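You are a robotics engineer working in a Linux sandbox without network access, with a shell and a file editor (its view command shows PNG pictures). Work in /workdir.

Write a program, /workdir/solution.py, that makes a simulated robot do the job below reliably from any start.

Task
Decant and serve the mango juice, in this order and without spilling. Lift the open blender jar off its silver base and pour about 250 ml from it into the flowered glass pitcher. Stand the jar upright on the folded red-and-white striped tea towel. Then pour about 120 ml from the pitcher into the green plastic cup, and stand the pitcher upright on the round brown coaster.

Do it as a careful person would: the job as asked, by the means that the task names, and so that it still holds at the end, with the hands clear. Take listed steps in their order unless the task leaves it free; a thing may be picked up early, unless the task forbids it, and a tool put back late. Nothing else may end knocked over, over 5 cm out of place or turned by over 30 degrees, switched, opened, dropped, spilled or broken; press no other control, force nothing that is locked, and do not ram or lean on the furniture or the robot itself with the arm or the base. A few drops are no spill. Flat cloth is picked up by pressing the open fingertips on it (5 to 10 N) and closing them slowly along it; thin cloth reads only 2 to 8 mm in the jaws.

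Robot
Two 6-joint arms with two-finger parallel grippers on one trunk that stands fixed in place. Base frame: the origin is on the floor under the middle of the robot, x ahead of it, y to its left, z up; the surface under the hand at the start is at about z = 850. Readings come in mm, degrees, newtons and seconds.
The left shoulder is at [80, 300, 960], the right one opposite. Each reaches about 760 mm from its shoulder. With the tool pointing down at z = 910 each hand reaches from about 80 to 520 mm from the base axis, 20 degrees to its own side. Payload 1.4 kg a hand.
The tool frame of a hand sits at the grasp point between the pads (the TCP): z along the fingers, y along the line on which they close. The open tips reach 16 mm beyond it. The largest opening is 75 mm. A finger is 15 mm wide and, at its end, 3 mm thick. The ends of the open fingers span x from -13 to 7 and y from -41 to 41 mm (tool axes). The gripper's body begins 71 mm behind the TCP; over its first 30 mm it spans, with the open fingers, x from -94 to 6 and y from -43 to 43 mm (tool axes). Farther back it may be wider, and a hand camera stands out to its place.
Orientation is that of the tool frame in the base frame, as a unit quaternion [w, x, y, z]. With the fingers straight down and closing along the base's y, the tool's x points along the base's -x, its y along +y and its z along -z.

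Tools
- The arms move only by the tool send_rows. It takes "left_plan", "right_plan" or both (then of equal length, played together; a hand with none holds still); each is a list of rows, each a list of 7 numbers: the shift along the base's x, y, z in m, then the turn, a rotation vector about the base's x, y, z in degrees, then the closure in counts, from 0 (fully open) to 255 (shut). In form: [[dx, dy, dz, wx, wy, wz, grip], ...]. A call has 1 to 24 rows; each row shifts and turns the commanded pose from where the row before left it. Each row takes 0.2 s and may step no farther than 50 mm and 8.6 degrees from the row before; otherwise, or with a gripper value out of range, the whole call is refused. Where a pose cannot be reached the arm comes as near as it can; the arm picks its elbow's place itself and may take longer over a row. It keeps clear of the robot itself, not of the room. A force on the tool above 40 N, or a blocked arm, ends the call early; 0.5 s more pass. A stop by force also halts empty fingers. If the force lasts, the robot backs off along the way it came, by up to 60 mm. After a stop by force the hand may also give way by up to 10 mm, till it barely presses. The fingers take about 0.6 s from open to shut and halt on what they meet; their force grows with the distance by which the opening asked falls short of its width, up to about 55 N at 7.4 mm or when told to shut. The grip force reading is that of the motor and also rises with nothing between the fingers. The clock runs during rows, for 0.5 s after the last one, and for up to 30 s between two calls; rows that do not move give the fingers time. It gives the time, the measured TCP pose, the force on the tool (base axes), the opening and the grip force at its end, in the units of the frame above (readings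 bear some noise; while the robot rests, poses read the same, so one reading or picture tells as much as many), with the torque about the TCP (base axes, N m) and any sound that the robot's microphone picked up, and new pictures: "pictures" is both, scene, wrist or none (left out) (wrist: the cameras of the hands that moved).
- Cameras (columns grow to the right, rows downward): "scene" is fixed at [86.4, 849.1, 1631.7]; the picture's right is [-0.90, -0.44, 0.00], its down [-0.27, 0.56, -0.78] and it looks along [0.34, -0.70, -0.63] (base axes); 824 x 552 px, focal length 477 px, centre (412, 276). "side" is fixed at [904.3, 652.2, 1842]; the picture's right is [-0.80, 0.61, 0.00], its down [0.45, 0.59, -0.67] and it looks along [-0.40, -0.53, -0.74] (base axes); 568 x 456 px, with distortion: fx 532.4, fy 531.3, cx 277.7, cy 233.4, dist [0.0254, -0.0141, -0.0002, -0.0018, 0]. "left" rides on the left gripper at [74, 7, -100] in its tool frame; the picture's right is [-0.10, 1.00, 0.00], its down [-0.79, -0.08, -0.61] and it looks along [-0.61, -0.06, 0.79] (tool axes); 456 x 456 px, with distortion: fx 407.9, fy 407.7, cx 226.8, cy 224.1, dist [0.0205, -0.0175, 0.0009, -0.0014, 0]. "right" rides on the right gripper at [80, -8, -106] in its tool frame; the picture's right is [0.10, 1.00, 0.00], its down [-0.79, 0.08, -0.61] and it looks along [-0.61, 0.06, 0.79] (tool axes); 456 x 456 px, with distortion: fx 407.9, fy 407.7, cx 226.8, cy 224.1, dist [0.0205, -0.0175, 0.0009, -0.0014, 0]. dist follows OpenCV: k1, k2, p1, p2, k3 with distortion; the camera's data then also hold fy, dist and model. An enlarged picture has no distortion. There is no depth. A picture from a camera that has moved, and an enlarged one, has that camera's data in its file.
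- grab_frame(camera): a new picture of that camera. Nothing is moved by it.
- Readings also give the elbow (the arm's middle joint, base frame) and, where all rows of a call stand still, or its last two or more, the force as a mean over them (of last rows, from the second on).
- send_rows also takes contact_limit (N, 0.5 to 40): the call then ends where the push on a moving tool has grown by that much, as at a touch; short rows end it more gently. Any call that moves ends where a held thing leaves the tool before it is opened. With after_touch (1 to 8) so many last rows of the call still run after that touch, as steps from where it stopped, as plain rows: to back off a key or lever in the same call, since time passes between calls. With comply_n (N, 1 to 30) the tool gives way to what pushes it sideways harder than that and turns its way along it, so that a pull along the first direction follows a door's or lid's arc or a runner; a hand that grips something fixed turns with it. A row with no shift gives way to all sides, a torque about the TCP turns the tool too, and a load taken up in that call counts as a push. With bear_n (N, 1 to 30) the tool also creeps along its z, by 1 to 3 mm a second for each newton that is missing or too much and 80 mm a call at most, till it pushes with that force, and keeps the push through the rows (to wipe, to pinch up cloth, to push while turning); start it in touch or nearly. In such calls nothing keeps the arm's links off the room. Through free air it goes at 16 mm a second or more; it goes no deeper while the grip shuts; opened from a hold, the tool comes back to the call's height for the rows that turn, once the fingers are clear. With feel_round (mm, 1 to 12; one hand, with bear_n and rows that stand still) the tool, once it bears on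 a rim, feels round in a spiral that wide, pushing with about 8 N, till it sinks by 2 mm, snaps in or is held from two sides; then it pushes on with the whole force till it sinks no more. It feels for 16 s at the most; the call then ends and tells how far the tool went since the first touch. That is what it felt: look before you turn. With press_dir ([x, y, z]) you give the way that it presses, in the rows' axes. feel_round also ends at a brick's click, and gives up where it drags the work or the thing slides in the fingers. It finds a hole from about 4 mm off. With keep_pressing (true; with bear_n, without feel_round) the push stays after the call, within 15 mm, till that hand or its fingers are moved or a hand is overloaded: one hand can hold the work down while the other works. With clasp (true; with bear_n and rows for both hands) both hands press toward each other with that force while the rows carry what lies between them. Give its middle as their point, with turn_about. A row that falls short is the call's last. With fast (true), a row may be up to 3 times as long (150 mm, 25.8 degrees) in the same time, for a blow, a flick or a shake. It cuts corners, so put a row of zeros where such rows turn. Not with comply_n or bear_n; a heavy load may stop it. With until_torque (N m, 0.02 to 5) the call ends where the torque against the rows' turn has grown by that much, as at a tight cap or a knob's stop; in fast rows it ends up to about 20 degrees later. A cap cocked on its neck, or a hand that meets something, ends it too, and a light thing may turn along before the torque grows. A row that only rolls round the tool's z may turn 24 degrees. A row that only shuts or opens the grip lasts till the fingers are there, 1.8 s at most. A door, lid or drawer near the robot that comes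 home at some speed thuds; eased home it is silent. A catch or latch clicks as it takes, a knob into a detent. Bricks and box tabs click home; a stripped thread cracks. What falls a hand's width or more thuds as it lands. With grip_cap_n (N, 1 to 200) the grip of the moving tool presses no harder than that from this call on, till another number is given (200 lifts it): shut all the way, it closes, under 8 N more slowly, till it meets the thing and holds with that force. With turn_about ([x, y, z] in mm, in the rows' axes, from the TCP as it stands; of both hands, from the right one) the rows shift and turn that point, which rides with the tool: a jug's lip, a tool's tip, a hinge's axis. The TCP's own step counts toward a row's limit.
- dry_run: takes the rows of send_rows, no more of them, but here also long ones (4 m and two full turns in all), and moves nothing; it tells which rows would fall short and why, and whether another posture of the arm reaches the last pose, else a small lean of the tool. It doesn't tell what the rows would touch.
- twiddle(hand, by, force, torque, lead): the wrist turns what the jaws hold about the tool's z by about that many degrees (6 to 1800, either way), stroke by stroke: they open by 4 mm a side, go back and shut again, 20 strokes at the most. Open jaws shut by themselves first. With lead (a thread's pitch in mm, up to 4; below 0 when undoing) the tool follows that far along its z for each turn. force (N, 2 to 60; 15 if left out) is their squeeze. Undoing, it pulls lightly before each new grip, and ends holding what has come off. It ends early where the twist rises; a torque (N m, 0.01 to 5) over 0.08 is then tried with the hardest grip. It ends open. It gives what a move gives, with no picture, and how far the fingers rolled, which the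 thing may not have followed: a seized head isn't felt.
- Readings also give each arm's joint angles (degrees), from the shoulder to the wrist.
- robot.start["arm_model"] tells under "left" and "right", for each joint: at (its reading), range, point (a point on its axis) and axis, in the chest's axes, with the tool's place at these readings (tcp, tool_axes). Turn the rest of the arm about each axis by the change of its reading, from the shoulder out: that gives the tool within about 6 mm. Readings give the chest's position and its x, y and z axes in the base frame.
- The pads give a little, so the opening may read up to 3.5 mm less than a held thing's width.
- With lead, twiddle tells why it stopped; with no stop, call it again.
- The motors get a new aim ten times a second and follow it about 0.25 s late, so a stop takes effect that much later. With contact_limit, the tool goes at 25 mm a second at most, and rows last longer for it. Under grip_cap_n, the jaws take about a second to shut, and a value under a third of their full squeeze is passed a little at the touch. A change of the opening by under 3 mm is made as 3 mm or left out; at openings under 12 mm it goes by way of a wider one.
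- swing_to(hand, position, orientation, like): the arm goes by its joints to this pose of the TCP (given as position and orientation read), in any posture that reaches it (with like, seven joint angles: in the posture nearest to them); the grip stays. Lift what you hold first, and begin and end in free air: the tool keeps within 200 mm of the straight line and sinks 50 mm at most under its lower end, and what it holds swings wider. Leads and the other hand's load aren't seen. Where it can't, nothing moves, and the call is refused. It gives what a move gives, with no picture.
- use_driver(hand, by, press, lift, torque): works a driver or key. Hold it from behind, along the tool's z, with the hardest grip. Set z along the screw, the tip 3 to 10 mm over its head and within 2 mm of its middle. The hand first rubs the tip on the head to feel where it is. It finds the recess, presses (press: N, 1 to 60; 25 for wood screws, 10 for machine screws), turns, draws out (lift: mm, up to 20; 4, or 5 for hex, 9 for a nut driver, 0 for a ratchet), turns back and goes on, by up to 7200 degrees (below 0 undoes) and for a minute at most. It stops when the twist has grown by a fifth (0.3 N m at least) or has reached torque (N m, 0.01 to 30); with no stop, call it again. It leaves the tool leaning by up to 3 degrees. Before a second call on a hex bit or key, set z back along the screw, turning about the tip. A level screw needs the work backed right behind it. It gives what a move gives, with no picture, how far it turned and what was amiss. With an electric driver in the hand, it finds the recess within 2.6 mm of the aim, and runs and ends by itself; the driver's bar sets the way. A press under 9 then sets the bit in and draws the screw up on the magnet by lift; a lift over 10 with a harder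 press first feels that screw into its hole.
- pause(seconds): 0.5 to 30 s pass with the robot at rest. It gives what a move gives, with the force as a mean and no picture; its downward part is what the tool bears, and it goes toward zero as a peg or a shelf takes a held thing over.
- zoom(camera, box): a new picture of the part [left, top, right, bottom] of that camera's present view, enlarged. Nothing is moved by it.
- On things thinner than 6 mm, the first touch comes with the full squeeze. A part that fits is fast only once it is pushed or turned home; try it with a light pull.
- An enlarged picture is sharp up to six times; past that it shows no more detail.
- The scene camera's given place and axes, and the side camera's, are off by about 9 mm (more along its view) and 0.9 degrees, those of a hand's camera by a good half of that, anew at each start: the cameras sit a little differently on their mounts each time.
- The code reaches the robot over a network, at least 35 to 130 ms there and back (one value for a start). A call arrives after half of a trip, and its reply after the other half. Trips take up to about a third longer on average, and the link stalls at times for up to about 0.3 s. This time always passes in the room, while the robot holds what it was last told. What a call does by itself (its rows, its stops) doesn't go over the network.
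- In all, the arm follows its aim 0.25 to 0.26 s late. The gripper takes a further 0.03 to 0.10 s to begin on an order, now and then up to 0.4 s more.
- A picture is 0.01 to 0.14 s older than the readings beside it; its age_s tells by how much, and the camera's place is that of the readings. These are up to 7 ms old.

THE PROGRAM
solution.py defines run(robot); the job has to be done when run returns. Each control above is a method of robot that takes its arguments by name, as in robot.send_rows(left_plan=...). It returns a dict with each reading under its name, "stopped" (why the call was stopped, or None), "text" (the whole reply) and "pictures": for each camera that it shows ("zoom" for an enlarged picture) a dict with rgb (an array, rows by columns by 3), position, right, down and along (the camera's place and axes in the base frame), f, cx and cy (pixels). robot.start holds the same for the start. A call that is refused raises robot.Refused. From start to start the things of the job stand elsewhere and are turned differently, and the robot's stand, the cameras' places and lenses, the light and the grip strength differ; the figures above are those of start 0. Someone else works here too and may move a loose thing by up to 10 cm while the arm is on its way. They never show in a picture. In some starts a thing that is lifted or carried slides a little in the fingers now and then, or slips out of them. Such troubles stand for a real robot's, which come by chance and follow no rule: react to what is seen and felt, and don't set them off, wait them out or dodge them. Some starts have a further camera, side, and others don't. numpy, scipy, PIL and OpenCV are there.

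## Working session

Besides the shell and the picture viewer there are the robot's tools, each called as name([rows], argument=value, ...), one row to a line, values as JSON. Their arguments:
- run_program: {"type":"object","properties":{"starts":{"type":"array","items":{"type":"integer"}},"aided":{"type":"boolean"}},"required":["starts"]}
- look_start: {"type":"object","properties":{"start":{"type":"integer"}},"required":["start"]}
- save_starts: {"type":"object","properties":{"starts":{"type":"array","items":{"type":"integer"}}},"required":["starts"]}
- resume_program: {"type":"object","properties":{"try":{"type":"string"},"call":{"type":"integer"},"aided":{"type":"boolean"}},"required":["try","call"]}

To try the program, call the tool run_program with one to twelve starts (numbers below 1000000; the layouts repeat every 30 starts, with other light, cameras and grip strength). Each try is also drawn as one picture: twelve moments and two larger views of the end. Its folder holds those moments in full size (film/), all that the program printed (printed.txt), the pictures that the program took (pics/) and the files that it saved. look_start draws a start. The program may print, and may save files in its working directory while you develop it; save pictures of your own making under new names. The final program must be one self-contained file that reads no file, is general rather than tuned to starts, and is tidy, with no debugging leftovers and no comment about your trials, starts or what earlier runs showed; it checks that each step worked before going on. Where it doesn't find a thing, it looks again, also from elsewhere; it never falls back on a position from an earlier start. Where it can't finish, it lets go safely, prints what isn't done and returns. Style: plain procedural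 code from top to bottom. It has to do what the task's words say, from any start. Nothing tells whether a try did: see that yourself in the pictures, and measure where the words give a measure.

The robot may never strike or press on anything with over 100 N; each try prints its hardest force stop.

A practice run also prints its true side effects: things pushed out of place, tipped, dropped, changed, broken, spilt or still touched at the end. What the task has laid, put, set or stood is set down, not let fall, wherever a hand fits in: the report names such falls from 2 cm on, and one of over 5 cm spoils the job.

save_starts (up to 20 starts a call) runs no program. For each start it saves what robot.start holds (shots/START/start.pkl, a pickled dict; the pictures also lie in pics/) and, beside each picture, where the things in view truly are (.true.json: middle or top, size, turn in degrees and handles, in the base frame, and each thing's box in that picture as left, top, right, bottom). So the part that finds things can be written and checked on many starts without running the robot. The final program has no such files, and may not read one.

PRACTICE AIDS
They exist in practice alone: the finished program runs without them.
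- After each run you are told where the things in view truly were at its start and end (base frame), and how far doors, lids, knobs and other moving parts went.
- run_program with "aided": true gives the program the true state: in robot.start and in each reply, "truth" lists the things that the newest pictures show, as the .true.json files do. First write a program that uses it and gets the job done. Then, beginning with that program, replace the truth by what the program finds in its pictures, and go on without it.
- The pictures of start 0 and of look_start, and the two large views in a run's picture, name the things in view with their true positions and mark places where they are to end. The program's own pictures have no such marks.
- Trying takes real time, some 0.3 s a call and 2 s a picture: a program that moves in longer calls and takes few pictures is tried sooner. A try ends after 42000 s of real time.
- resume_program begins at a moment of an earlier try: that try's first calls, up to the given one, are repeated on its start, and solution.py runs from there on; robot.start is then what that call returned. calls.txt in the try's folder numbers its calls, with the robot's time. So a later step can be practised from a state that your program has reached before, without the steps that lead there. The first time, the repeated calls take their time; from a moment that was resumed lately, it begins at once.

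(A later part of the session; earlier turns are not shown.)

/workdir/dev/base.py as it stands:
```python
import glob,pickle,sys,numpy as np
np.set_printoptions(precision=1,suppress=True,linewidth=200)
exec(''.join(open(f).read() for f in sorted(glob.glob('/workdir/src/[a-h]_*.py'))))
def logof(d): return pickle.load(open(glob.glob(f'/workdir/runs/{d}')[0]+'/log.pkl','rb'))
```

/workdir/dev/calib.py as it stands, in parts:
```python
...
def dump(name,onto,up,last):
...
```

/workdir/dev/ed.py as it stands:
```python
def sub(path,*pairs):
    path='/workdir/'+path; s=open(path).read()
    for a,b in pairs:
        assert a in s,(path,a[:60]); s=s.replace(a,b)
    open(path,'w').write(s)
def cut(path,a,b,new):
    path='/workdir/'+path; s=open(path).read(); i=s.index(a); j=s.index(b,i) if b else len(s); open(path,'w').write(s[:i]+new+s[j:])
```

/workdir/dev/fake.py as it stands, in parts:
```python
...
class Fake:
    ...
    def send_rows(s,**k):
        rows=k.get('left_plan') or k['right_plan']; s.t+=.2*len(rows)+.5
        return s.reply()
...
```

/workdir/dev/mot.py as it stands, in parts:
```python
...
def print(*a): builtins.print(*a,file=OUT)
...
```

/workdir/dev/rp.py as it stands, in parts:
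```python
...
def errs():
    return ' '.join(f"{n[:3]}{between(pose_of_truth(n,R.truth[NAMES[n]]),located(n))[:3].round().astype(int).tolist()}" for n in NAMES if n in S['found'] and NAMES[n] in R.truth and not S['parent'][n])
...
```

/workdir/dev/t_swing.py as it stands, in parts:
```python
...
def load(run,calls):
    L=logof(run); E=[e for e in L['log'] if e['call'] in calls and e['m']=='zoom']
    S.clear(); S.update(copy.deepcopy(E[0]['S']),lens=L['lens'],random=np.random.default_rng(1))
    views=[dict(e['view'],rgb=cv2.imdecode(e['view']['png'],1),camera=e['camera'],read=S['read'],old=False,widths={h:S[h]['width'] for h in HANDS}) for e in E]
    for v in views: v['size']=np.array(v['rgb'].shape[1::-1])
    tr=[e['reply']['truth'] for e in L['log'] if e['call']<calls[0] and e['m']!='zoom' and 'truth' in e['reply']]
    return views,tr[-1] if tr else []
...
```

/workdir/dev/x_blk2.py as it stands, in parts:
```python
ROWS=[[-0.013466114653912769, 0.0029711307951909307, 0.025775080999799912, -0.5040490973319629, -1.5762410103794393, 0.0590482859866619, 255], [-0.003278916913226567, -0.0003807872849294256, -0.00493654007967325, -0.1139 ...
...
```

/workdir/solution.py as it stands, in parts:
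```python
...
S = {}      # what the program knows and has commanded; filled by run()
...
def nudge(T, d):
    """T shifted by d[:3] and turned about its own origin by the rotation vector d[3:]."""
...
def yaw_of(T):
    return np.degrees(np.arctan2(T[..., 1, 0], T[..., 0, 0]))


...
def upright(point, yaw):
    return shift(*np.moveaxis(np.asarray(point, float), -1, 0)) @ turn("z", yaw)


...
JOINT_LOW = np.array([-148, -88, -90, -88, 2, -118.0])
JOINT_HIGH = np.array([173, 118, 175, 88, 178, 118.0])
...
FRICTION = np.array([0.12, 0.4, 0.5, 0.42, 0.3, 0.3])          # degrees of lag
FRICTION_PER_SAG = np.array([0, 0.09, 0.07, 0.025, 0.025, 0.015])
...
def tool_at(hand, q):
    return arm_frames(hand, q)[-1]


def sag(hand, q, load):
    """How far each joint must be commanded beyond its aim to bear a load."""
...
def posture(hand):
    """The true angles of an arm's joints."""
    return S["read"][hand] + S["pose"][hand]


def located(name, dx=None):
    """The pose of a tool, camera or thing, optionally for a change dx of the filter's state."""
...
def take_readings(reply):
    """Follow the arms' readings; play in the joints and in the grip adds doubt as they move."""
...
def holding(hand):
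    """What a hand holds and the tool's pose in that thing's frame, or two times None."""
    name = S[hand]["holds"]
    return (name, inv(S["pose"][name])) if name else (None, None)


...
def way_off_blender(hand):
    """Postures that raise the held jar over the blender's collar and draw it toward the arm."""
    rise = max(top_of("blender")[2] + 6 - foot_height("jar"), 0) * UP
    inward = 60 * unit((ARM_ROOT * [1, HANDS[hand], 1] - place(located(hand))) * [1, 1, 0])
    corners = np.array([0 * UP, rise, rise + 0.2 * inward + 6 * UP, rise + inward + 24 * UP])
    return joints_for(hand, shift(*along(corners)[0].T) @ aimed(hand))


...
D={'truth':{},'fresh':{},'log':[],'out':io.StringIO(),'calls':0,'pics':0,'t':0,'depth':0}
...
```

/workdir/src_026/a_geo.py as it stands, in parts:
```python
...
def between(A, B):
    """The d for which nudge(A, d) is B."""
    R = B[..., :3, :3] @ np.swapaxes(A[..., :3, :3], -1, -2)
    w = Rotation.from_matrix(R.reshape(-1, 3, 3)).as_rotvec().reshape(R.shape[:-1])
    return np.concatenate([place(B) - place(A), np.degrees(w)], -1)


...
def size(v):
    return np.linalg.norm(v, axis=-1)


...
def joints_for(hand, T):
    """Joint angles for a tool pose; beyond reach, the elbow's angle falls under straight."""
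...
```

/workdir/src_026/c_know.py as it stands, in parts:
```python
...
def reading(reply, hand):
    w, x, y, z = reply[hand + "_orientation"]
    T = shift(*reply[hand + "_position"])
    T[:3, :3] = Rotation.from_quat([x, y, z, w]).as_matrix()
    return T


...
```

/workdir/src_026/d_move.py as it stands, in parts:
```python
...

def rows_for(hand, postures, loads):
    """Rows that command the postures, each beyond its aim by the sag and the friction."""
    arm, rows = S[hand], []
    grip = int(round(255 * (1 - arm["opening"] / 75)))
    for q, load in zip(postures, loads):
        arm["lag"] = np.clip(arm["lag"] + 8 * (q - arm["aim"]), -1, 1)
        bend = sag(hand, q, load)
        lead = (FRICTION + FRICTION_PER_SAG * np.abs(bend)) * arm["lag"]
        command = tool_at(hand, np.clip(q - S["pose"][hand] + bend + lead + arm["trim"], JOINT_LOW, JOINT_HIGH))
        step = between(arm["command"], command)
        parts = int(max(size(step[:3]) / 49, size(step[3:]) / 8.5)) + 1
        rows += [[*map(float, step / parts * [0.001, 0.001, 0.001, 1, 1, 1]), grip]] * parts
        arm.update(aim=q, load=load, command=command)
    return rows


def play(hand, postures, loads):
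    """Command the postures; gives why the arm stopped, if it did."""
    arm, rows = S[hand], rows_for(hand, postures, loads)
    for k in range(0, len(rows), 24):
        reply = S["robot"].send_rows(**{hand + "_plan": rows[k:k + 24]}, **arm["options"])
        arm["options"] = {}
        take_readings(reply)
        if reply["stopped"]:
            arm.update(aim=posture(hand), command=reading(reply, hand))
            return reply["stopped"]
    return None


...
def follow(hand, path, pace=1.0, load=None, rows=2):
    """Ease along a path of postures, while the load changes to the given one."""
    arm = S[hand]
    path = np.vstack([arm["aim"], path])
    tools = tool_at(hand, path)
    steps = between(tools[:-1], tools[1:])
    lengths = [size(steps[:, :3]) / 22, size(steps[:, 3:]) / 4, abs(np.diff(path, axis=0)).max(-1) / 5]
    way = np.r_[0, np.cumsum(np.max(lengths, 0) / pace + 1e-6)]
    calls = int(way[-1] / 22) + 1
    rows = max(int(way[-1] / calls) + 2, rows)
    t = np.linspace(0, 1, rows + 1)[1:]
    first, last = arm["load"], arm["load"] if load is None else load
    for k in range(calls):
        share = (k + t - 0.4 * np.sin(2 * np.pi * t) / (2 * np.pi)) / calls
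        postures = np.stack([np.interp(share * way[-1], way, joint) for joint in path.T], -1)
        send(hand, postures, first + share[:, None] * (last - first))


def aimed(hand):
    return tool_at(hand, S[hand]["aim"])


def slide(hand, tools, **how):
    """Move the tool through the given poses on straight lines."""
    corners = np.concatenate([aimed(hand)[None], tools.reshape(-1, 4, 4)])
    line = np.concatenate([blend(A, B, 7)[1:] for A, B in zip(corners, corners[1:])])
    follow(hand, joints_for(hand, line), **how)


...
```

resume_program(try="028_start45", call=95)

```text
start 45: the program crashed; ended at 5989 s after 987 calls; force stops 0; side effects: blender jar is still touched; picture: runs/031_start45/film.png
truly, at the start (base frame, mm): blender jar middle [777.0, 170.0, 1116.0], turned 123.0 degrees; flowered glass pitcher middle [557.0, 67.0, 958.0], turned 94.0 degrees; folded tea towel middle [437.0, 422.0, 858.0], turned 130.0 degrees; plastic cup middle [455.0, -190.0, 900.0], turned -48.0 degrees; coaster middle [397.0, 88.0, 853.0], turned -90.0 degrees; drinking glass middle [625.0, -300.0, 912.0], turned -70.0 degrees; drinking glass middle [635.0, -180.0, 912.0], turned -90.0 degrees; drinking glass middle [640.0, -420.0, 912.0], turned -50.0 degrees; blender speed dial middle [695.0, 150.0, 936.0], turned to 0.0 degrees (shut 0.0, open 120.0); mango middle [718.0, 398.0, 883.0], turned -28.0 degrees; mango middle [750.0, 477.0, 884.0], turned -20.0 degrees; green tray middle [781.0, 464.0, 864.0], turned -115.0 degrees; blender base middle [790.0, 150.0, 931.0], turned -90.0 degrees; spoon middle [390.0, 750.0, 859.0], turned -90.0 degrees
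truly, at the end (base frame, mm): blender jar middle [532.0, 272.0, 1188.0], turned 120.0 degrees; flowered glass pitcher middle [557.0, 67.0, 958.0], turned 94.0 degrees; folded tea towel middle [437.0, 422.0, 858.0], turned 130.0 degrees; plastic cup middle [455.0, -190.0, 900.0], turned -48.0 degrees; coaster middle [397.0, 88.0, 853.0], turned -90.0 degrees; mango middle [718.0, 398.0, 883.0], turned -28.0 degrees; blender speed dial middle [695.0, 150.0, 936.0], turned to 0.0 degrees (shut 0.0, open 120.0); drive coupling middle [790.0, 150.0, 993.0], turned to -0.0 degrees (shut 0.0, open 360.0); mango middle [750.0, 477.0, 884.0], turned -20.0 degrees; blender base middle [790.0, 150.0, 931.0], turned -90.0 degrees; green tray middle [781.0, 464.0, 864.0], turned -115.0 degrees
truly, parts that move: blender speed dial turns from 0 (shut) to 120 (open) degrees: 0 at the start, 0 to 0 on the way, 0 at the end; drive coupling turns from 0 (shut) to 360 (open) degrees: -0 at the start, -0 to -0 on the way, -0 at the end
148, in run
    experiment()
    ~~~~~~~~~~^^
  File "solution.py", line 2177, in experiment
    raw('p+',[[0,0,0,0,-1,0,255]]*5+[Z]*z) or raw('p-',[[0,0,0,0,1,0,255]]*5+[Z]*z)
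                                              ~~~^^^^^^^^^^^^^^^^^^^^^^^^^^^^^^^^^^
  File "solution.py", line 2162, in raw
    if not raw('back',[[*(d[:3]/n/1000),*(d[3:]/n),255]]*n): break
           ~~~^^^^^^^^^^^^^^^^^^^^^^^^^^^^^^^^^^^^^^^^^^^^^
  File "solution.py", line 2162, in raw
    if not raw('back',[[*(d[:3]/n/1000),*(d[3:]/n),255]]*n): break
           ~~~^^^^^^^^^^^^^^^^^^^^^^^^^^^^^^^^^^^^^^^^^^^^^
  File "solution.py", line 2162, in raw
    if not raw('back',[[*(d[:3]/n/1000),*(d[3:]/n),255]]*n): break
           ~~~^^^^^^^^^^^^^^^^^^^^^^^^^^^^^^^^^^^^^^^^^^^^^
  [Previous line repeated 981 more times]
  File "solution.py", line 2154, in raw
    t0=D['t']; r=S['robot'].send_rows(left_plan=rows,**kw); take_readings(r); arm['command']=C
                 ~~~~~~~~~~~~~~~~~~~~^^^^^^^^^^^^^^^^^^^^^
  File "solution.py", line 2215, in call
    t1=time.time(); r=getattr(s.r,m)(**kw); t1=time.time()-t1; D['calls']+=1; D['t']=r.get('time_s',D['t'])
                      ~~~~~~~~~~~~~~^^^^^^
    ~~~~~~~~~^^^^^^^^^^^^^^^^^^^^^^^^^^^^^^^^^^^^^^^^^^^^^^^^^^^^^^^^^^^^^^^^^^^^^^^^^^^^^^^^^^^^
    for chunk in iterable:
                 ^^^^^^^^
    yield from _iterencode_dict(o, _current_indent_level)
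    yield from chunks
    yield from chunks
    yield from chunks
    yield buf + _floatstr(value)
                ~~~~~~~~~^^^^^^^
RecursionError: maximum recursion depth exceeded
```

```bash
cd /workdir; ls runs/031_start45; head -20 runs/031_start45/printed.txt | cut -c1-150; cut -c1-60 runs/031_start45/printed.txt | sort | uniq -c | sort -rn | head; cat > dev/t_b.py <<'EOF'
exec(open('/workdir/dev/base.py').read())
R=pickle.load(open('/workdir/runs/031_start45/rec.pkl','rb'))
for e in R[:22]+R[-3:]:
    rows=np.array(e['rows'])
    print(e['tag'],len(rows),'dt %.2f'%e['dt'],'sum',rows[:,:6].sum(0)*[1e3,1e3,1e3,1,1,1],'q0',e['q0'][1:4],'q',e['q'][1:4],'err',(joints_for('left',e['C'])-e['q'])[1:4],'tcp',size(between(e['T'],e['C'])[:3]).round(),size(between(e['T'],e['C'])[3:]).round(1),(e['stopped'] or '')[:18])
EOF
python dev/t_b.py
```

```text
calls.txt
film
film.png
log.pkl
out.txt
pics
printed.txt
rec.pkl
solution.py
p- 5 stopped in row 5 (left hand): the arm was blocked;
back 24 stopped in row 24 (left hand): the arm was blocked
back 24 stopped in row 24 (left hand): the arm was blocked
back 24 stopped in row 24 (left hand): the arm was blocked
back 24 stopped in row 24 (left hand): the arm was blocked
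back 24 stopped in row 24 (left hand): the arm was blocked
back 24 stopped in row 24 (left hand): the arm was blocked
back 24 stopped in row 24 (left hand): the arm was blocked
back 24 stopped in row 24 (left hand): the arm was blocked
back 24 stopped in row 24 (left hand): the arm was blocked
back 24 stopped in row 24 (left hand): the arm was blocked
back 24 stopped in row 24 (left hand): the arm was blocked
back 24 stopped in row 24 (left hand): the arm was blocked
back 24 stopped in row 24 (left hand): the arm was blocked
back 24 stopped in row 24 (left hand): the arm was blocked
back 24 stopped in row 24 (left hand): the arm was blocked
back 24 stopped in row 24 (left hand): the arm was blocked
back 24 stopped in row 24 (left hand): the arm was blocked
back 24 stopped in row 24 (left hand): the arm was blocked
back 24 stopped in row 24 (left hand): the arm was blocked
    983 back 24 stopped in row 24 (left hand): the arm was blocked
      3   File "solution.py", line 2162, in raw
      3     yield from chunks
      3     if not raw('back',[[*(d[:3]/n/1000),*(d[3:]/n),255]]*n):
      3            ~~~^^^^^^^^^^^^^^^^^^^^^^^^^^^^^^^^^^^^^^^^^^^^^
      1 p- 5 stopped in row 5 (left hand): the arm was blocked;
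      1 Traceback (most recent call last):
      1 RecursionError: maximum recursion depth exceeded
      1   [Previous line repeated 981 more times]
off 21 dt 163.60 sum [-186.    58.7   25.3    1.6    0.3    0.3] q0 [ 49.3  47.5 -18.7] q [  1.  107.  -28.7] err [ -4.4  -2.7 -15.3] tcp 113.0 26.1 
home 24 dt 5.50 sum [-57.7  65.   57.8   3.9  -1.2   1.1] q0 [  1.  107.  -28.7] q [-11.3 106.7 -16.1] err [ -4.2  -4.  -13.1] tcp 118.0 24.9 
p+ 5 dt 1.60 sum [ 0.  0.  0.  0. -5.  0.] q0 [-11.3 106.7 -16.1] q [-11.5 109.5 -23.7] err [ -3.4  -3.  -15. ] tcp 111.0 24.8 
p- 5 dt 2.10 sum [0. 0. 0. 0. 5. 0.] q0 [-11.5 109.5 -23.7] q [ -8.5 110.2  -3.1] err [ -7.   -7.5 -26.1] tcp 212.0 47.0 stopped in row 5 (
back 24 dt 5.90 sum [-37.6  -4.6 208.6 -10.3 -45.8  -2.3] q0 [ -8.5 110.2  -3.1] q [  0.8  94.  -15. ] err [-16.3   8.7 -14.2] tcp 138.0 27.7 stopped in row 24 
back 24 dt 5.80 sum [-87.3  -0.2 107.   -6.4 -26.4  -5. ] q0 [  0.8  94.  -15. ] q [ -3.4  96.6 -12.4] err [-12.1   6.1 -16.8] tcp 125.0 27.0 stopped in row 24 
back 24 dt 5.90 sum [-68.9  -0.5 104.8  -5.1 -26.3  -3.9] q0 [ -3.4  96.6 -12.4] q [ -4.1  98.6 -11.8] err [-11.4   4.1 -17.4] tcp 135.0 28.5 stopped in row 24 
back 24 dt 6.20 sum [-66.8  -1.4 117.3  -5.  -27.9  -3.5] q0 [ -4.1  98.6 -11.8] q [ -3.8  98.  -13. ] err [-11.7   4.7 -16.2] tcp 130.0 27.4 stopped in row 24 
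back 24 dt 5.90 sum [-68.8  -0.1 110.6  -5.4 -26.7  -3.2] q0 [ -3.8  98.  -13. ] q [ -4.2  99.1 -13.6] err [-11.3   3.6 -15.6] tcp 132.0 27.8 stopped in row 24 
back 24 dt 5.90 sum [-67.1  -0.4 114.   -5.5 -27.   -3.6] q0 [ -4.2  99.1 -13.6] q [ -4.   99.5 -13.2] err [-11.5   3.2 -16. ] tcp 138.0 28.3 stopped in row 24 
back 24 dt 5.90 sum [-68.1  -1.2 120.   -5.2 -27.6  -3.3] q0 [ -4.   99.5 -13.2] q [ -3.5  98.4 -12.8] err [-12.    4.3 -16.4] tcp 136.0 28.0 stopped in row 24 
back 24 dt 5.90 sum [-70.6  -2.1 116.8  -5.2 -27.3  -3.3] q0 [ -3.5  98.4 -12.8] q [ -3.6  98.4 -12.3] err [-11.9   4.3 -16.9] tcp 137.0 28.8 stopped in row 24 
back 24 dt 5.90 sum [-70.   -0.5 117.5  -5.7 -28.   -3.2] q0 [ -3.6  98.4 -12.3] q [ -3.3  98.6 -13.4] err [-12.2   4.1 -15.8] tcp 138.0 28.3 stopped in row 24 
back 24 dt 5.90 sum [-71.4  -1.2 117.8  -5.8 -27.5  -3.3] q0 [ -3.3  98.6 -13.4] q [ -3.8  98.9 -13.3] err [-11.7   3.8 -15.9] tcp 135.0 28.3 stopped in row 24 
back 24 dt 6.00 sum [-68.7  -1.  116.6  -5.7 -27.5  -3.5] q0 [ -3.8  98.9 -13.3] q [ -4.   98.5 -12.2] err [-11.5   4.2 -17. ] tcp 134.0 28.2 stopped in row 24 
back 24 dt 5.90 sum [-67.9  -1.8 115.6  -5.3 -27.6  -3. ] q0 [ -4.   98.5 -12.2] q [ -4.1  98.7 -14. ] err [-11.4   4.  -15.2] tcp 129.0 27.3 stopped in row 24 
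back 24 dt 5.90 sum [-67.1  -0.3 109.9  -5.8 -26.4  -3.6] q0 [ -4.1  98.7 -14. ] q [ -4.2  98.8 -13.2] err [-11.3   3.9 -16. ] tcp 131.0 27.7 stopped in row 24 
back 24 dt 5.90 sum [-66.9  -0.3 112.6  -5.5 -26.9  -3.5] q0 [ -4.2  98.8 -13.2] q [ -4.2  99.4 -13.6] err [-11.3   3.3 -15.6] tcp 134.0 28.1 stopped in row 24 
back 24 dt 5.90 sum [-66.7   0.  116.1  -5.7 -27.3  -3.6] q0 [ -4.2  99.4 -13.6] q [ -4.   99.8 -12.8] err [-11.5   2.9 -16.4] tcp 141.0 28.8 stopped in row 24 
back 24 dt 5.90 sum [-68.7  -0.4 123.1  -5.3 -28.2  -2.9] q0 [ -4.   99.8 -12.8] q [ -3.7  98.6 -13.8] err [-11.8   4.1 -15.4] tcp 133.0 27.8 stopped in row 24 
back 24 dt 5.90 sum [-69.   -1.6 113.4  -5.8 -26.9  -3.7] q0 [ -3.7  98.6 -13.8] q [ -4.5  99.9 -14.5] err [-11.    2.8 -14.7] tcp 132.0 27.3 stopped in row 24 
back 24 dt 5.90 sum [-65.5  -0.8 114.2  -5.6 -26.5  -3.5] q0 [ -4.5  99.9 -14.5] q [ -4.   98.9 -12.6] err [-11.5   3.8 -16.6] tcp 135.0 28.5 stopped in row 24 
back 24 dt 5.90 sum [-65.7   0.8 105.1  -6.1 -25.   -3. ] q0 [ -4.7  99.5 -15.6] q [ -4.5  98.5 -14.3] err [-11.    4.2 -14.9] tcp 123.0 26.4 stopped in row 24 
back 24 dt 5.90 sum [-65.9   1.8 103.8  -6.1 -25.5  -3.2] q0 [ -4.5  98.5 -14.3] q [ -4.9  99.1 -14.4] err [-10.6   3.6 -14.8] tcp 123.0 26.4 stopped in row 24 
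back 24 dt 5.90 sum [-64.4   0.4 104.9  -6.1 -25.5  -2.8] q0 [ -4.9  99.1 -14.4] q [ -5.1  99.8 -14.8] err [-10.4   2.9 -14.4] tcp 125.0 26.7 stopped in row 24 
```

```bash
cd /workdir; export OMP_NUM_THREADS=1; cat > dev/t_c.py <<'EOF'
exec(open('/workdir/dev/base.py').read())
import os
rows=[]
for d in sorted(glob.glob('/workdir/runs/02[5678]_*')):
    run=os.path.basename(d); L=logof(run)['log']; dirty=False
    for k,e in enumerate(L):
        if e['m']=='send_rows':
            h='left' if 'left_plan' in e['kw'] else 'right'; a=e['arms'][h]; s=e['reply']['stopped']
            if not a['holds']: continue
            R=np.array(e['kw'][h+'_plan'])
            if len(R)==24 and not s: continue
            d=between(reading(e['reply'],h),a['command'])
            rows.append((size(d[:3]),size(d[3:]),run[4:],e['call'],a['holds'],bool(s),dirty,e['stack'][-7:-3],a['command'],a['aim'],a['load'],h,e['off'][h]))
            dirty|=bool(s)
pickle.dump(rows,open('/tmp/errs.pkl','wb'))
clean=[r for r in rows if not r[6]]
print(len(clean))
for r in sorted(clean,key=lambda r:-r[0])[:45]: print('%.0f %.1f'%r[:2],*r[2:6],r[7])
print('rot')
for r in sorted(clean,key=lambda r:-r[1])[:12]: print('%.0f %.1f'%r[:2],*r[2:6],r[7])
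EOF
timeout 300 python dev/t_c.py
```

```text
1345
236 45.0 start43 153 jar True ['serve', 'pour', 'approach', 'go']
218 48.7 start57 101 jar True ['serve', 'pour', 'approach', 'go']
201 48.0 start45 96 jar True ['serve', 'pour', 'approach', 'go']
167 26.9 start50 318 pitcher False ['serve', 'pick_up', 'grip_and_lift', 'slide']
164 26.4 start50 319 pitcher False ['serve', 'pick_up', 'grip_and_lift', 'slide']
161 24.6 start83 275 pitcher False ['serve', 'pick_up', 'grip_and_lift', 'slide']
158 25.5 start50 352 pitcher False ['run', 'wind_up', 'put_aside', 'let_go']
157 23.0 start83 280 pitcher False ['run', 'serve', 'raise_clear', 'slide']
157 23.0 start83 276 pitcher False ['serve', 'pick_up', 'grip_and_lift', 'slide']
153 22.6 start38 151 jar False ['serve', 'pick_up', 'grip_and_lift', 'slide']
152 23.1 start53 166 jar False ['serve', 'pour', 'approach', 'go']
151 24.6 start61 132 jar False ['serve', 'pick_up', 'grip_and_lift', 'slide']
151 22.6 start83 147 jar False ['serve', 'pick_up', 'grip_and_lift', 'slide']
150 22.2 start53 162 jar False ['serve', 'pick_up', 'grip_and_lift', 'slide']
150 25.8 start34 213 pitcher False ['serve', 'pick_up', 'grip_and_lift', 'slide']
150 25.4 start34 214 pitcher False ['serve', 'pick_up', 'grip_and_lift', 'slide']
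149 25.4 start34 218 pitcher False ['run', 'serve', 'raise_clear', 'slide']
147 21.6 start83 146 jar False ['serve', 'pick_up', 'grip_and_lift', 'slide']
147 22.0 start41 271 pitcher False ['run', 'serve', 'raise_clear', 'slide']
146 21.7 start38 156 jar False ['serve', 'pour', 'approach', 'go']
146 21.6 start53 161 jar False ['serve', 'pick_up', 'grip_and_lift', 'slide']
146 22.3 start41 266 pitcher False ['serve', 'pick_up', 'grip_and_lift', 'slide']
146 22.2 start41 267 pitcher False ['serve', 'pick_up', 'grip_and_lift', 'slide']
145 22.9 start50 341 pitcher False ['wind_up', 'put_aside', 'travel', 'go']
145 22.7 start50 323 pitcher False ['run', 'serve', 'raise_clear', 'slide']
144 23.1 start52 87 jar False ['serve', 'pick_up', 'grip_and_lift', 'slide']
144 22.9 start40 244 pitcher False ['run', 'serve', 'pour', 'settle']
144 21.7 start38 152 jar False ['serve', 'pick_up', 'grip_and_lift', 'slide']
143 22.8 start40 243 pitcher False ['serve', 'pour', 'tilt_to', 'slide']
143 22.4 start50 323 pitcher False ['experiment', 'serve', 'raise_clear', 'slide']
142 23.8 start31 147 jar False ['serve', 'pick_up', 'grip_and_lift', 'slide']
142 22.5 start53 186 jar False ['pour', 'pour_once', 'tilt_to', 'slide']
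142 23.1 start31 146 jar False ['serve', 'pick_up', 'grip_and_lift', 'slide']
142 23.2 start40 249 pitcher False ['pour', 'pour_once', 'tilt_to', 'slide']
141 21.7 start53 181 jar False ['serve', 'pour', 'tilt_to', 'slide']
140 22.8 start52 88 jar False ['serve', 'pick_up', 'grip_and_lift', 'slide']
140 23.6 start61 133 jar False ['serve', 'pick_up', 'grip_and_lift', 'slide']
140 22.3 start40 250 pitcher False ['pour', 'pour_once', 'tilt_to', 'slide']
139 24.3 start50 195 jar False ['serve', 'pick_up', 'grip_and_lift', 'slide']
139 24.6 start59 140 jar False ['serve', 'pick_up', 'grip_and_lift', 'slide']
139 20.8 start40 236 pitcher False ['serve', 'pour', 'tilt_to', 'slide']
138 24.7 start39 303 pitcher False ['pour', 'pour_once', 'tilt_to', 'slide']
138 25.3 start59 144 jar False ['serve', 'pour', 'approach', 'go']
138 20.9 start35 287 pitcher False ['serve', 'pour', 'tilt_to', 'slide']
137 24.7 start50 196 jar False ['serve', 'pick_up', 'grip_and_lift', 'slide']
rot
218 48.7 start57 101 jar True ['serve', 'pour', 'approach', 'go']
201 48.0 start45 96 jar True ['serve', 'pour', 'approach', 'go']
236 45.0 start43 153 jar True ['serve', 'pour', 'approach', 'go']
137 27.4 start61 296 pitcher False ['pour', 'pour_once', 'tilt_to', 'slide']
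137 27.2 start30 200 jar False ['serve', 'pick_up', 'grip_and_lift', 'slide']
167 26.9 start50 318 pitcher False ['serve', 'pick_up', 'grip_and_lift', 'slide']
137 26.9 start61 295 pitcher False ['pour', 'pour_once', 'tilt_to', 'slide']
110 26.8 start34 93 jar False ['serve', 'pour', 'approach', 'go']
119 26.8 start30 205 jar False ['serve', 'pour', 'approach', 'go']
131 26.5 start31 320 pitcher False ['pour', 'pour_once', 'tilt_to', 'slide']
164 26.4 start50 319 pitcher False ['serve', 'pick_up', 'grip_and_lift', 'slide']
120 26.4 start42 89 jar False ['serve', 'pour', 'approach', 'go']
```

```bash
cd /workdir; python - <<'EOF'
rows=open('dev/x_blk.py').read().split('\n')[0]
open('dev/x_blk2.py','w').write(rows+'''
N=[0]
def raw(tag,rows,**kw):
    N[0]+=1
    if N[0]>70: raise SystemError('cap')
    arm=S['left']; C=arm['command']
    for r in rows: C=nudge(C,np.r_[np.array(r[:3])*1000,r[3:6]])
    t0=D['t']; r=S['robot'].send_rows(left_plan=rows,**kw); take_readings(r); arm['command']=C
    q=np.delete(r['left_joint angles'],2); S['T']=reading(r,'left'); d=between(S['T'],C)
    print(tag,len(rows),'dt %.1f'%(D['t']-t0),'err',(joints_for('left',C)-q)[1:4],'%.0f %.1f'%(size(d[:3]),size(d[3:])),'q',q[1:4],r['left_force'],(r['stopped'] or '')[:18],flush=True)
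    return r['stopped']
Z=[0,0,0,0,0,0,255]
def move(tag,d,n,z): return raw(tag,[[*map(float,d[:3]/n/1000),*map(float,d[3:]/n),255]]*n+[Z]*z)
def experiment():
    T=located('jar'); goal=upright([540,280,1130],yaw_of(T))@holding('left')[1]
    q=joints_for('left',goal); BASE=tool_at('left',q-S['pose']['left']+sag('left',q,S['left']['load']))
    raw('off',ROWS+[Z]*5); move('home',between(S['left']['command'],BASE),10,4); TM=S['T']
    def back():
        for k in range(3):
            if not move('back',between(S['T'],TM),8,5): break
        S['left']['command']=BASE
    P=np.array([0,0,0,0,5.,0])
    try:
        for z in (5,3,2,1,0):
            s=move('p+',-P,5,0) or move('p- z%d'%z,P,5,z)
            if s: back()
        s=move('p+',-P,5,0) or raw('p- tiny',[[0,0,0,0,1,0,255]]*5+[[1e-12,0,1e-12,0,1e-12,0,255]]*5)
        if s: back()
        s=move('p+',-P,5,0) or move('p- slow',P,12,0)
        if s: back()
        for z in (5,2,0):
            d=between(S['T'],BASE)
            s=move('high z%d'%z,d,8,z)
            if not s:
                s=raw('high zeros',[Z]*3) or move('high p+',-P*.2,2,0) or move('high p-',P*.2,2,0) or move('high down',-d,8,5)
            if s: back()
    except SystemError: pass
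''')
EOF
python dev/resume.py 028_start45 95 dev/x_blk2.py && python -c "import ast;ast.parse(open('solution.py').read())"
```

```text
(no output)
```

resume_program(try="028_start45", call=95)

```text
start 45: the program ran to its end; ended at 219 s after 28 calls; force stops 0; side effects: blender jar is still touched; picture: runs/032_start45/film.png
truly, at the start (base frame, mm): blender jar middle [777.0, 170.0, 1116.0], turned 123.0 degrees; flowered glass pitcher middle [557.0, 67.0, 958.0], turned 94.0 degrees; folded tea towel middle [437.0, 422.0, 858.0], turned 130.0 degrees; plastic cup middle [455.0, -190.0, 900.0], turned -48.0 degrees; coaster middle [397.0, 88.0, 853.0], turned -90.0 degrees; drinking glass middle [625.0, -300.0, 912.0], turned -70.0 degrees; drinking glass middle [635.0, -180.0, 912.0], turned -90.0 degrees; drinking glass middle [640.0, -420.0, 912.0], turned -50.0 degrees; blender speed dial middle [695.0, 150.0, 936.0], turned to 0.0 degrees (shut 0.0, open 120.0); mango middle [718.0, 398.0, 883.0], turned -28.0 degrees; mango middle [750.0, 477.0, 884.0], turned -20.0 degrees; green tray middle [781.0, 464.0, 864.0], turned -115.0 degrees; blender base middle [790.0, 150.0, 931.0], turned -90.0 degrees; spoon middle [390.0, 750.0, 859.0], turned -90.0 degrees
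truly, at the end (base frame, mm): blender jar middle [517.0, 305.0, 1127.0], turned 123.0 degrees; flowered glass pitcher middle [557.0, 67.0, 958.0], turned 94.0 degrees; folded tea towel middle [437.0, 422.0, 858.0], turned 130.0 degrees; plastic cup middle [455.0, -190.0, 900.0], turned -48.0 degrees; coaster middle [397.0, 88.0, 853.0], turned -90.0 degrees; mango middle [718.0, 398.0, 883.0], turned -28.0 degrees; blender speed dial middle [695.0, 150.0, 936.0], turned to 0.0 degrees (shut 0.0, open 120.0); mango middle [750.0, 477.0, 884.0], turned -20.0 degrees; drive coupling middle [790.0, 150.0, 993.0], turned to -0.0 degrees (shut 0.0, open 360.0); green tray middle [781.0, 464.0, 864.0], turned -115.0 degrees; blender base middle [790.0, 150.0, 931.0], turned -90.0 degrees; mango middle [790.0, 551.0, 884.0], turned -32.0 degrees
truly, parts that move: blender speed dial turns from 0 (shut) to 120 (open) degrees: 0 at the start, 0 to 0 on the way, 0 at the end; drive coupling turns from 0 (shut) to 360 (open) degrees: -0 at the start, -0 to -0 on the way, -0 at the end
8.7] [7.0, -2.5, -7.4] 
home 14 dt 4.0 err [ -7.   -7.  -26.6] 209 47.0 q [ -8.5 109.7  -2.6] [1.6, -1.7, -9.7] stopped in row 14 
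p+ 5 dt 1.5 err [ -6.7  -7.5 -27.1] 215 47.4 q [ -8.2 114.  -11.6] [3.7, -0.4, -7.2] 
p- z5 10 dt 2.6 err [ -7.4  -8.1 -24.7] 216 46.4 q [ -8.1 110.8  -4.5] [0.0, -0.6, -11.4] 
p+ 5 dt 1.6 err [ -6.7  -7.5 -26.9] 215 47.0 q [ -8.2 114.  -11.8] [4.1, -0.5, -4.3] 
p- z3 8 dt 2.2 err [ -7.4  -8.2 -24.2] 215 46.0 q [ -8.1 110.9  -5. ] [-2.2, 0.6, -13.6] 
p+ 5 dt 1.6 err [ -6.7  -7.2 -27.5] 215 47.3 q [ -8.2 113.7 -11.2] [4.7, 0.4, -6.5] 
p- z2 7 dt 2.0 err [ -7.4  -8.5 -24.3] 217 46.2 q [ -8.1 111.2  -4.9] [-0.7, -0.3, -12.3] 
p+ 5 dt 1.6 err [ -6.7  -7.3 -27.5] 216 47.3 q [ -8.2 113.8 -11.2] [2.7, -0.7, -7.3] 
p- z1 6 dt 2.0 err [ -7.4  -8.2 -24.4] 215 46.1 q [ -8.1 110.9  -4.8] [-2.3, 0.4, -14.4] 
p+ 5 dt 1.6 err [ -6.7  -7.5 -27. ] 215 47.0 q [ -8.2 114.  -11.7] [3.6, -0.5, -5.9] 
p- z0 5 dt 1.6 err [ -7.4  -7.8 -25.1] 215 46.3 q [ -8.1 110.5  -4.1] [-2.6, 0.8, -10.3] 
p+ 5 dt 1.6 err [ -6.7  -7.5 -27. ] 215 47.1 q [ -8.2 114.  -11.7] [2.8, 0.1, -5.8] 
p- tiny 10 dt 2.6 err [ -7.4  -8.3 -24.3] 215 46.1 q [ -8.1 111.   -4.9] [-1.7, 0.6, -13.8] 
p+ 5 dt 1.6 err [ -6.6  -7.6 -26.8] 215 47.0 q [ -8.3 114.1 -11.9] [5.2, 0.3, -6.5] 
p- slow 12 dt 3.1 err [ -7.4  -8.4 -24.4] 216 46.3 q [ -8.1 111.1  -4.8] [-1.2, 0.3, -13.1] 
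high z5 13 dt 3.1 err [ 13.  -37.1 -21.6] 233 50.7 q [ -2.3  88.6 -26.1] [-4.3, 1.2, -13.0] 
high zeros 3 dt 1.3 err [ 13.  -37.1 -21.6] 233 50.7 q [ -2.3  88.6 -26.1] [-4.4, -0.3, -12.9] 
high p+ 2 dt 1.0 err [ 13.2 -37.2 -22.3] 233 51.2 q [ -2.1  88.6 -26.8] [-1.1, -0.3, -10.1] 
high p- 2 dt 1.0 err [ 12.8 -37.1 -21. ] 233 50.3 q [ -2.1  88.6 -26.7] [-0.9, 0.6, -10.7] 
high down 13 dt 3.2 err [ -6.8  -7.  -25.4] 205 45.2 q [ -8.7 109.7  -3.8] [-0.1, 0.0, -7.2] 
high z2 10 dt 2.6 err [ 11.4 -34.3 -22.4] 235 50.6 q [ -3.5  92.2 -27.4] [-5.2, 0.8, -13.5] 
high zeros 3 dt 1.2 err [ 11.4 -34.3 -22.4] 235 50.6 q [ -3.5  92.2 -27.4] [-4.4, 1.9, -12.9] 
high p+ 2 dt 1.0 err [ 11.6 -34.4 -23.3] 235 51.3 q [ -3.3  92.2 -28. ] [-3.3, -0.7, -10.9] 
high p- 2 dt 1.0 err [ 11.2 -34.2 -21.9] 235 50.4 q [ -3.3  92.1 -27.9] [-1.5, -0.5, -9.4] 
high down 13 dt 3.1 err [ -7.1  -6.9 -25.7] 207 45.7 q [ -8.4 109.6  -3.5] [0.1, -1.0, -6.7] 
high z0 8 dt 2.8 err [  8.6 -37.8 -36.2] 337 74.5 q [ -0.3  94.8 -13.9] [1.3, 0.1, -8.8] stopped in row 8 (
back 13 dt 3.2 err [ -7.3 -16.  -39. ] 326 72.6 q [-13.4 112.8  -1.1] [4.4, -0.4, -8.4]
```

```bash
cd /workdir; cat runs/032_start45/printed.txt | cut -c1-170
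```

```text
off 21 dt 163.6 err [ -4.4  -2.7 -15.3] 113 26.1 q [  1.  107.  -28.7] [7.0, -2.5, -7.4] 
home 14 dt 4.0 err [ -7.   -7.  -26.6] 209 47.0 q [ -8.5 109.7  -2.6] [1.6, -1.7, -9.7] stopped in row 14 
p+ 5 dt 1.5 err [ -6.7  -7.5 -27.1] 215 47.4 q [ -8.2 114.  -11.6] [3.7, -0.4, -7.2] 
p- z5 10 dt 2.6 err [ -7.4  -8.1 -24.7] 216 46.4 q [ -8.1 110.8  -4.5] [0.0, -0.6, -11.4] 
p+ 5 dt 1.6 err [ -6.7  -7.5 -26.9] 215 47.0 q [ -8.2 114.  -11.8] [4.1, -0.5, -4.3] 
p- z3 8 dt 2.2 err [ -7.4  -8.2 -24.2] 215 46.0 q [ -8.1 110.9  -5. ] [-2.2, 0.6, -13.6] 
p+ 5 dt 1.6 err [ -6.7  -7.2 -27.5] 215 47.3 q [ -8.2 113.7 -11.2] [4.7, 0.4, -6.5] 
p- z2 7 dt 2.0 err [ -7.4  -8.5 -24.3] 217 46.2 q [ -8.1 111.2  -4.9] [-0.7, -0.3, -12.3] 
p+ 5 dt 1.6 err [ -6.7  -7.3 -27.5] 216 47.3 q [ -8.2 113.8 -11.2] [2.7, -0.7, -7.3] 
p- z1 6 dt 2.0 err [ -7.4  -8.2 -24.4] 215 46.1 q [ -8.1 110.9  -4.8] [-2.3, 0.4, -14.4] 
p+ 5 dt 1.6 err [ -6.7  -7.5 -27. ] 215 47.0 q [ -8.2 114.  -11.7] [3.6, -0.5, -5.9] 
p- z0 5 dt 1.6 err [ -7.4  -7.8 -25.1] 215 46.3 q [ -8.1 110.5  -4.1] [-2.6, 0.8, -10.3] 
p+ 5 dt 1.6 err [ -6.7  -7.5 -27. ] 215 47.1 q [ -8.2 114.  -11.7] [2.8, 0.1, -5.8] 
p- tiny 10 dt 2.6 err [ -7.4  -8.3 -24.3] 215 46.1 q [ -8.1 111.   -4.9] [-1.7, 0.6, -13.8] 
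p+ 5 dt 1.6 err [ -6.6  -7.6 -26.8] 215 47.0 q [ -8.3 114.1 -11.9] [5.2, 0.3, -6.5] 
p- slow 12 dt 3.1 err [ -7.4  -8.4 -24.4] 216 46.3 q [ -8.1 111.1  -4.8] [-1.2, 0.3, -13.1] 
high z5 13 dt 3.1 err [ 13.  -37.1 -21.6] 233 50.7 q [ -2.3  88.6 -26.1] [-4.3, 1.2, -13.0] 
high zeros 3 dt 1.3 err [ 13.  -37.1 -21.6] 233 50.7 q [ -2.3  88.6 -26.1] [-4.4, -0.3, -12.9] 
high p+ 2 dt 1.0 err [ 13.2 -37.2 -22.3] 233 51.2 q [ -2.1  88.6 -26.8] [-1.1, -0.3, -10.1] 
high p- 2 dt 1.0 err [ 12.8 -37.1 -21. ] 233 50.3 q [ -2.1  88.6 -26.7] [-0.9, 0.6, -10.7] 
high down 13 dt 3.2 err [ -6.8  -7.  -25.4] 205 45.2 q [ -8.7 109.7  -3.8] [-0.1, 0.0, -7.2] 
high z2 10 dt 2.6 err [ 11.4 -34.3 -22.4] 235 50.6 q [ -3.5  92.2 -27.4] [-5.2, 0.8, -13.5] 
high zeros 3 dt 1.2 err [ 11.4 -34.3 -22.4] 235 50.6 q [ -3.5  92.2 -27.4] [-4.4, 1.9, -12.9] 
high p+ 2 dt 1.0 err [ 11.6 -34.4 -23.3] 235 51.3 q [ -3.3  92.2 -28. ] [-3.3, -0.7, -10.9] 
high p- 2 dt 1.0 err [ 11.2 -34.2 -21.9] 235 50.4 q [ -3.3  92.1 -27.9] [-1.5, -0.5, -9.4] 
high down 13 dt 3.1 err [ -7.1  -6.9 -25.7] 207 45.7 q [ -8.4 109.6  -3.5] [0.1, -1.0, -6.7] 
high z0 8 dt 2.8 err [  8.6 -37.8 -36.2] 337 74.5 q [ -0.3  94.8 -13.9] [1.3, 0.1, -8.8] stopped in row 8 (
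back 13 dt 3.2 err [ -7.3 -16.  -39. ] 326 72.6 q [-13.4 112.8  -1.1] [4.4, -0.4, -8.4] 
```

```bash
cd /workdir; rm -rf src_028; cp -r src src_028; python - <<'EOF'
exec(open('dev/ed.py').read())
cut('src/d_move.py','def rows_for(hand','def play(hand','''HEAVY = 18.0        # the sag of shoulder, elbow and wrist together from which an arm may be taken for blocked


def rows_to(hand, q, load, lag):
    """Rows that command a posture, beyond its aim by the sag and by the share lag of the friction."""
    arm, bend = S[hand], sag(hand, q, load)
    lead = (FRICTION + FRICTION_PER_SAG * np.abs(bend)) * lag
    command = tool_at(hand, np.clip(q - S["pose"][hand] + bend + lead + arm["trim"], JOINT_LOW, JOINT_HIGH))
    step = between(arm["command"], command)
    parts = int(max(size(step[:3]) / 49, size(step[3:]) / 8.5)) + 1
    arm.update(aim=q, load=load, command=command)
    grip = int(round(255 * (1 - arm["opening"] / 75)))
    return [[*map(float, step / parts * [0.001, 0.001, 0.001, 1, 1, 1]), grip]] * parts


def rows_for(hand, postures, loads):
    """Rows through the postures; under a heavy load the last one leaves a part of it to the friction."""
    arm, rows = S[hand], []
    for q, load in zip(postures, loads):
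        arm["lag"] = np.clip(arm["lag"] + 8 * (q - arm["aim"]), -1, 1)
        rows += rows_to(hand, q, load, arm["lag"])
    bend = sag(hand, arm["aim"], arm["load"]) * [0, 1, 1, 1, 0, 0]
    if np.abs(bend).sum() > HEAVY:
        lifting = (arm["lag"] * np.sign(bend) > -0.3) & (bend != 0)
        rows += rows_to(hand, arm["aim"], arm["load"], np.where(lifting, -0.3 * np.sign(bend), arm["lag"]))
    return rows


''')
sub('src/d_move.py',('calls = int(way[-1] / 22) + 1','calls = int(way[-1] / 21) + 1'))
EOF
sed -n 1,40p src/d_move.py; cat dev/ed.py
cat > dev/x_blk3.py <<'EOF'
def tell(tag):
    a=S['left']; q=S['read']['left']; d=between(tool_at('left',q),a['command']); o=between(located('left'),aimed('left'))
    print(tag,'err',(joints_for('left',a['command'])-q)[1:4],'%.0f %.1f'%(size(d[:3]),size(d[3:])),'sag',sag('left',a['aim'],a['load'])[1:4],'off',(posture('left')-a['aim'])[1:4],'%.0f'%size(o[:3]),flush=True)
def mv(tag,T,**k):
    try: slide('left',T,**k); tell(tag)
    except Stopped as e: print(tag,'STOPPED',flush=True); tell('after'); S['n']+=1
    if S['n']>3: raise SystemError
def experiment():
    global HEAVY
    S['n']=0
    T=located('jar'); goal=upright([540,280,1130],yaw_of(T))@holding('left')[1]
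    follow('left',way_off_blender('left')); tell('off')
    try:
        mv('home',goal)
        for heavy in (18,99):
            HEAVY=heavy; print('HEAVY',heavy)
            for k in range(2):
                mv('p+',nudge(goal,[0,0,0,0,-5,0]),rows=5); mv('p-',goal,rows=5)
                q=joints_for('left',goal)
                mv('down',tool_at('left',q+[0,3,3,4,0,0])); mv('allup',goal)
            if heavy==18:
                mv('high',nudge(goal,[0,0,60,0,-15,0])); mv('home',goal)
    except SystemError: pass
EOF
python dev/resume.py 028_start45 95 dev/x_blk3.py && python -c "import ast;ast.parse(open('solution.py').read())"
```

```text
# ---------------------------------------------------------------- moving a soft arm

HEAVY = 18.0        # the sag of shoulder, elbow and wrist together from which an arm may be taken for blocked


def rows_to(hand, q, load, lag):
    """Rows that command a posture, beyond its aim by the sag and by the share lag of the friction."""
    arm, bend = S[hand], sag(hand, q, load)
    lead = (FRICTION + FRICTION_PER_SAG * np.abs(bend)) * lag
    command = tool_at(hand, np.clip(q - S["pose"][hand] + bend + lead + arm["trim"], JOINT_LOW, JOINT_HIGH))
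    step = between(arm["command"], command)
    parts = int(max(size(step[:3]) / 49, size(step[3:]) / 8.5)) + 1
    arm.update(aim=q, load=load, command=command)
    grip = int(round(255 * (1 - arm["opening"] / 75)))
    return [[*map(float, step / parts * [0.001, 0.001, 0.001, 1, 1, 1]), grip]] * parts


def rows_for(hand, postures, loads):
    """Rows through the postures; under a heavy load the last one leaves a part of it to the friction."""
    arm, rows = S[hand], []
    for q, load in zip(postures, loads):
        arm["lag"] = np.clip(arm["lag"] + 8 * (q - arm["aim"]), -1, 1)
        rows += rows_to(hand, q, load, arm["lag"])
    bend = sag(hand, arm["aim"], arm["load"]) * [0, 1, 1, 1, 0, 0]
    if np.abs(bend).sum() > HEAVY:
        lifting = (arm["lag"] * np.sign(bend) > -0.3) & (bend != 0)
        rows += rows_to(hand, arm["aim"], arm["load"], np.where(lifting, -0.3 * np.sign(bend), arm["lag"]))
    return rows


def play(hand, postures, loads):
    """Command the postures; gives why the arm stopped, if it did."""
    arm, rows = S[hand], rows_for(hand, postures, loads)
    for k in range(0, len(rows), 24):
        reply = S["robot"].send_rows(**{hand + "_plan": rows[k:k + 24]}, **arm["options"])
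        arm["options"] = {}
        take_readings(reply)
        if reply["stopped"]:
def sub(path,*pairs):
    path='/workdir/'+path; s=open(path).read()
    for a,b in pairs:
        assert a in s,(path,a[:60]); s=s.replace(a,b)
    open(path,'w').write(s)
def cut(path,a,b,new):
    path='/workdir/'+path; s=open(path).read(); i=s.index(a); j=s.index(b,i) if b else len(s); open(path,'w').write(s[:i]+new+s[j:])
```

resume_program(try="028_start45", call=95)

```text
start 45: the program crashed; ended at 178 s after 13 calls; force stops 0; side effects: blender jar is still touched; picture: runs/033_start45/film.png
truly, at the start (base frame, mm): blender jar middle [777.0, 170.0, 1116.0], turned 123.0 degrees; flowered glass pitcher middle [557.0, 67.0, 958.0], turned 94.0 degrees; folded tea towel middle [437.0, 422.0, 858.0], turned 130.0 degrees; plastic cup middle [455.0, -190.0, 900.0], turned -48.0 degrees; coaster middle [397.0, 88.0, 853.0], turned -90.0 degrees; drinking glass middle [625.0, -300.0, 912.0], turned -70.0 degrees; drinking glass middle [635.0, -180.0, 912.0], turned -90.0 degrees; drinking glass middle [640.0, -420.0, 912.0], turned -50.0 degrees; blender speed dial middle [695.0, 150.0, 936.0], turned to 0.0 degrees (shut 0.0, open 120.0); mango middle [718.0, 398.0, 883.0], turned -28.0 degrees; mango middle [750.0, 477.0, 884.0], turned -20.0 degrees; green tray middle [781.0, 464.0, 864.0], turned -115.0 degrees; blender base middle [790.0, 150.0, 931.0], turned -90.0 degrees; spoon middle [390.0, 750.0, 859.0], turned -90.0 degrees
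truly, at the end (base frame, mm): blender jar middle [720.0, 182.0, 1131.0], turned 122.0 degrees; flowered glass pitcher middle [557.0, 67.0, 958.0], turned 94.0 degrees; folded tea towel middle [437.0, 422.0, 858.0], turned 130.0 degrees; plastic cup middle [455.0, -190.0, 900.0], turned -48.0 degrees; coaster middle [397.0, 88.0, 853.0], turned -90.0 degrees; drive coupling middle [790.0, 150.0, 993.0], turned to -0.0 degrees (shut 0.0, open 360.0); blender speed dial middle [695.0, 150.0, 936.0], turned to 0.0 degrees (shut 0.0, open 120.0); blender base middle [790.0, 150.0, 931.0], turned -90.0 degrees; mango middle [718.0, 398.0, 883.0], turned -28.0 degrees; mango middle [750.0, 477.0, 884.0], turned -20.0 degrees; green tray middle [781.0, 464.0, 864.0], turned -115.0 degrees; mango middle [790.0, 551.0, 884.0], turned -32.0 degrees
truly, parts that move: blender speed dial turns from 0 (shut) to 120 (open) degrees: 0 at the start, 0 to 0 on the way, 0 at the end; drive coupling turns from 0 (shut) to 360 (open) degrees: -0 at the start, -0 to -0 on the way, -0 at the end
Traceback (most recent call last):
  File "solution.py", line 2243, in <lambda>
    old=globals()[f.__name__[2:]]; globals()[f.__name__[2:]]=lambda *a,**k: f(old,*a,**k)
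                                                                            ~^^^^^^^^^^^^
  File "solution.py", line 2271, in w_run
    try: f(Spy(robot))
         ~^^^^^^^^^^^^
  File "solution.py", line 2160, in run
    experiment()
    ~~~~~~~~~~^^
  File "solution.py", line 2172, in experiment
    follow('left',way_off_blender('left')); tell('off')
    ~~~~~~^^^^^^^^^^^^^^^^^^^^^^^^^^^^^^^^
  File "solution.py", line 558, in follow
    send(hand, postures, first + share[:, None] * (last - first))
    ~~~~^^^^^^^^^^^^^^^^^^^^^^^^^^^^^^^^^^^^^^^^^^^^^^^^^^^^^^^^^
  File "solution.py", line 540, in send
    raise Stopped(f"the {hand} arm was {stopped}")
<run_path>.Stopped: the left arm was stopped in row 7 (left hand): the arm was blocked; the commanded pose is now the measured one
```

```bash
cd /workdir; cat runs/033_start45/printed.txt | cut -c1-170
```

```text
Traceback (most recent call last):
  File "solution.py", line 2243, in <lambda>
    old=globals()[f.__name__[2:]]; globals()[f.__name__[2:]]=lambda *a,**k: f(old,*a,**k)
                                                                            ~^^^^^^^^^^^^
  File "solution.py", line 2271, in w_run
    try: f(Spy(robot))
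         ~^^^^^^^^^^^^
  File "solution.py", line 2160, in run
    experiment()
    ~~~~~~~~~~^^
  File "solution.py", line 2172, in experiment
    follow('left',way_off_blender('left')); tell('off')
    ~~~~~~^^^^^^^^^^^^^^^^^^^^^^^^^^^^^^^^
  File "solution.py", line 558, in follow
    send(hand, postures, first + share[:, None] * (last - first))
    ~~~~^^^^^^^^^^^^^^^^^^^^^^^^^^^^^^^^^^^^^^^^^^^^^^^^^^^^^^^^^
  File "solution.py", line 540, in send
    raise Stopped(f"the {hand} arm was {stopped}")
<run_path>.Stopped: the left arm was stopped in row 7 (left hand): the arm was blocked; the commanded pose is now the measured one
```

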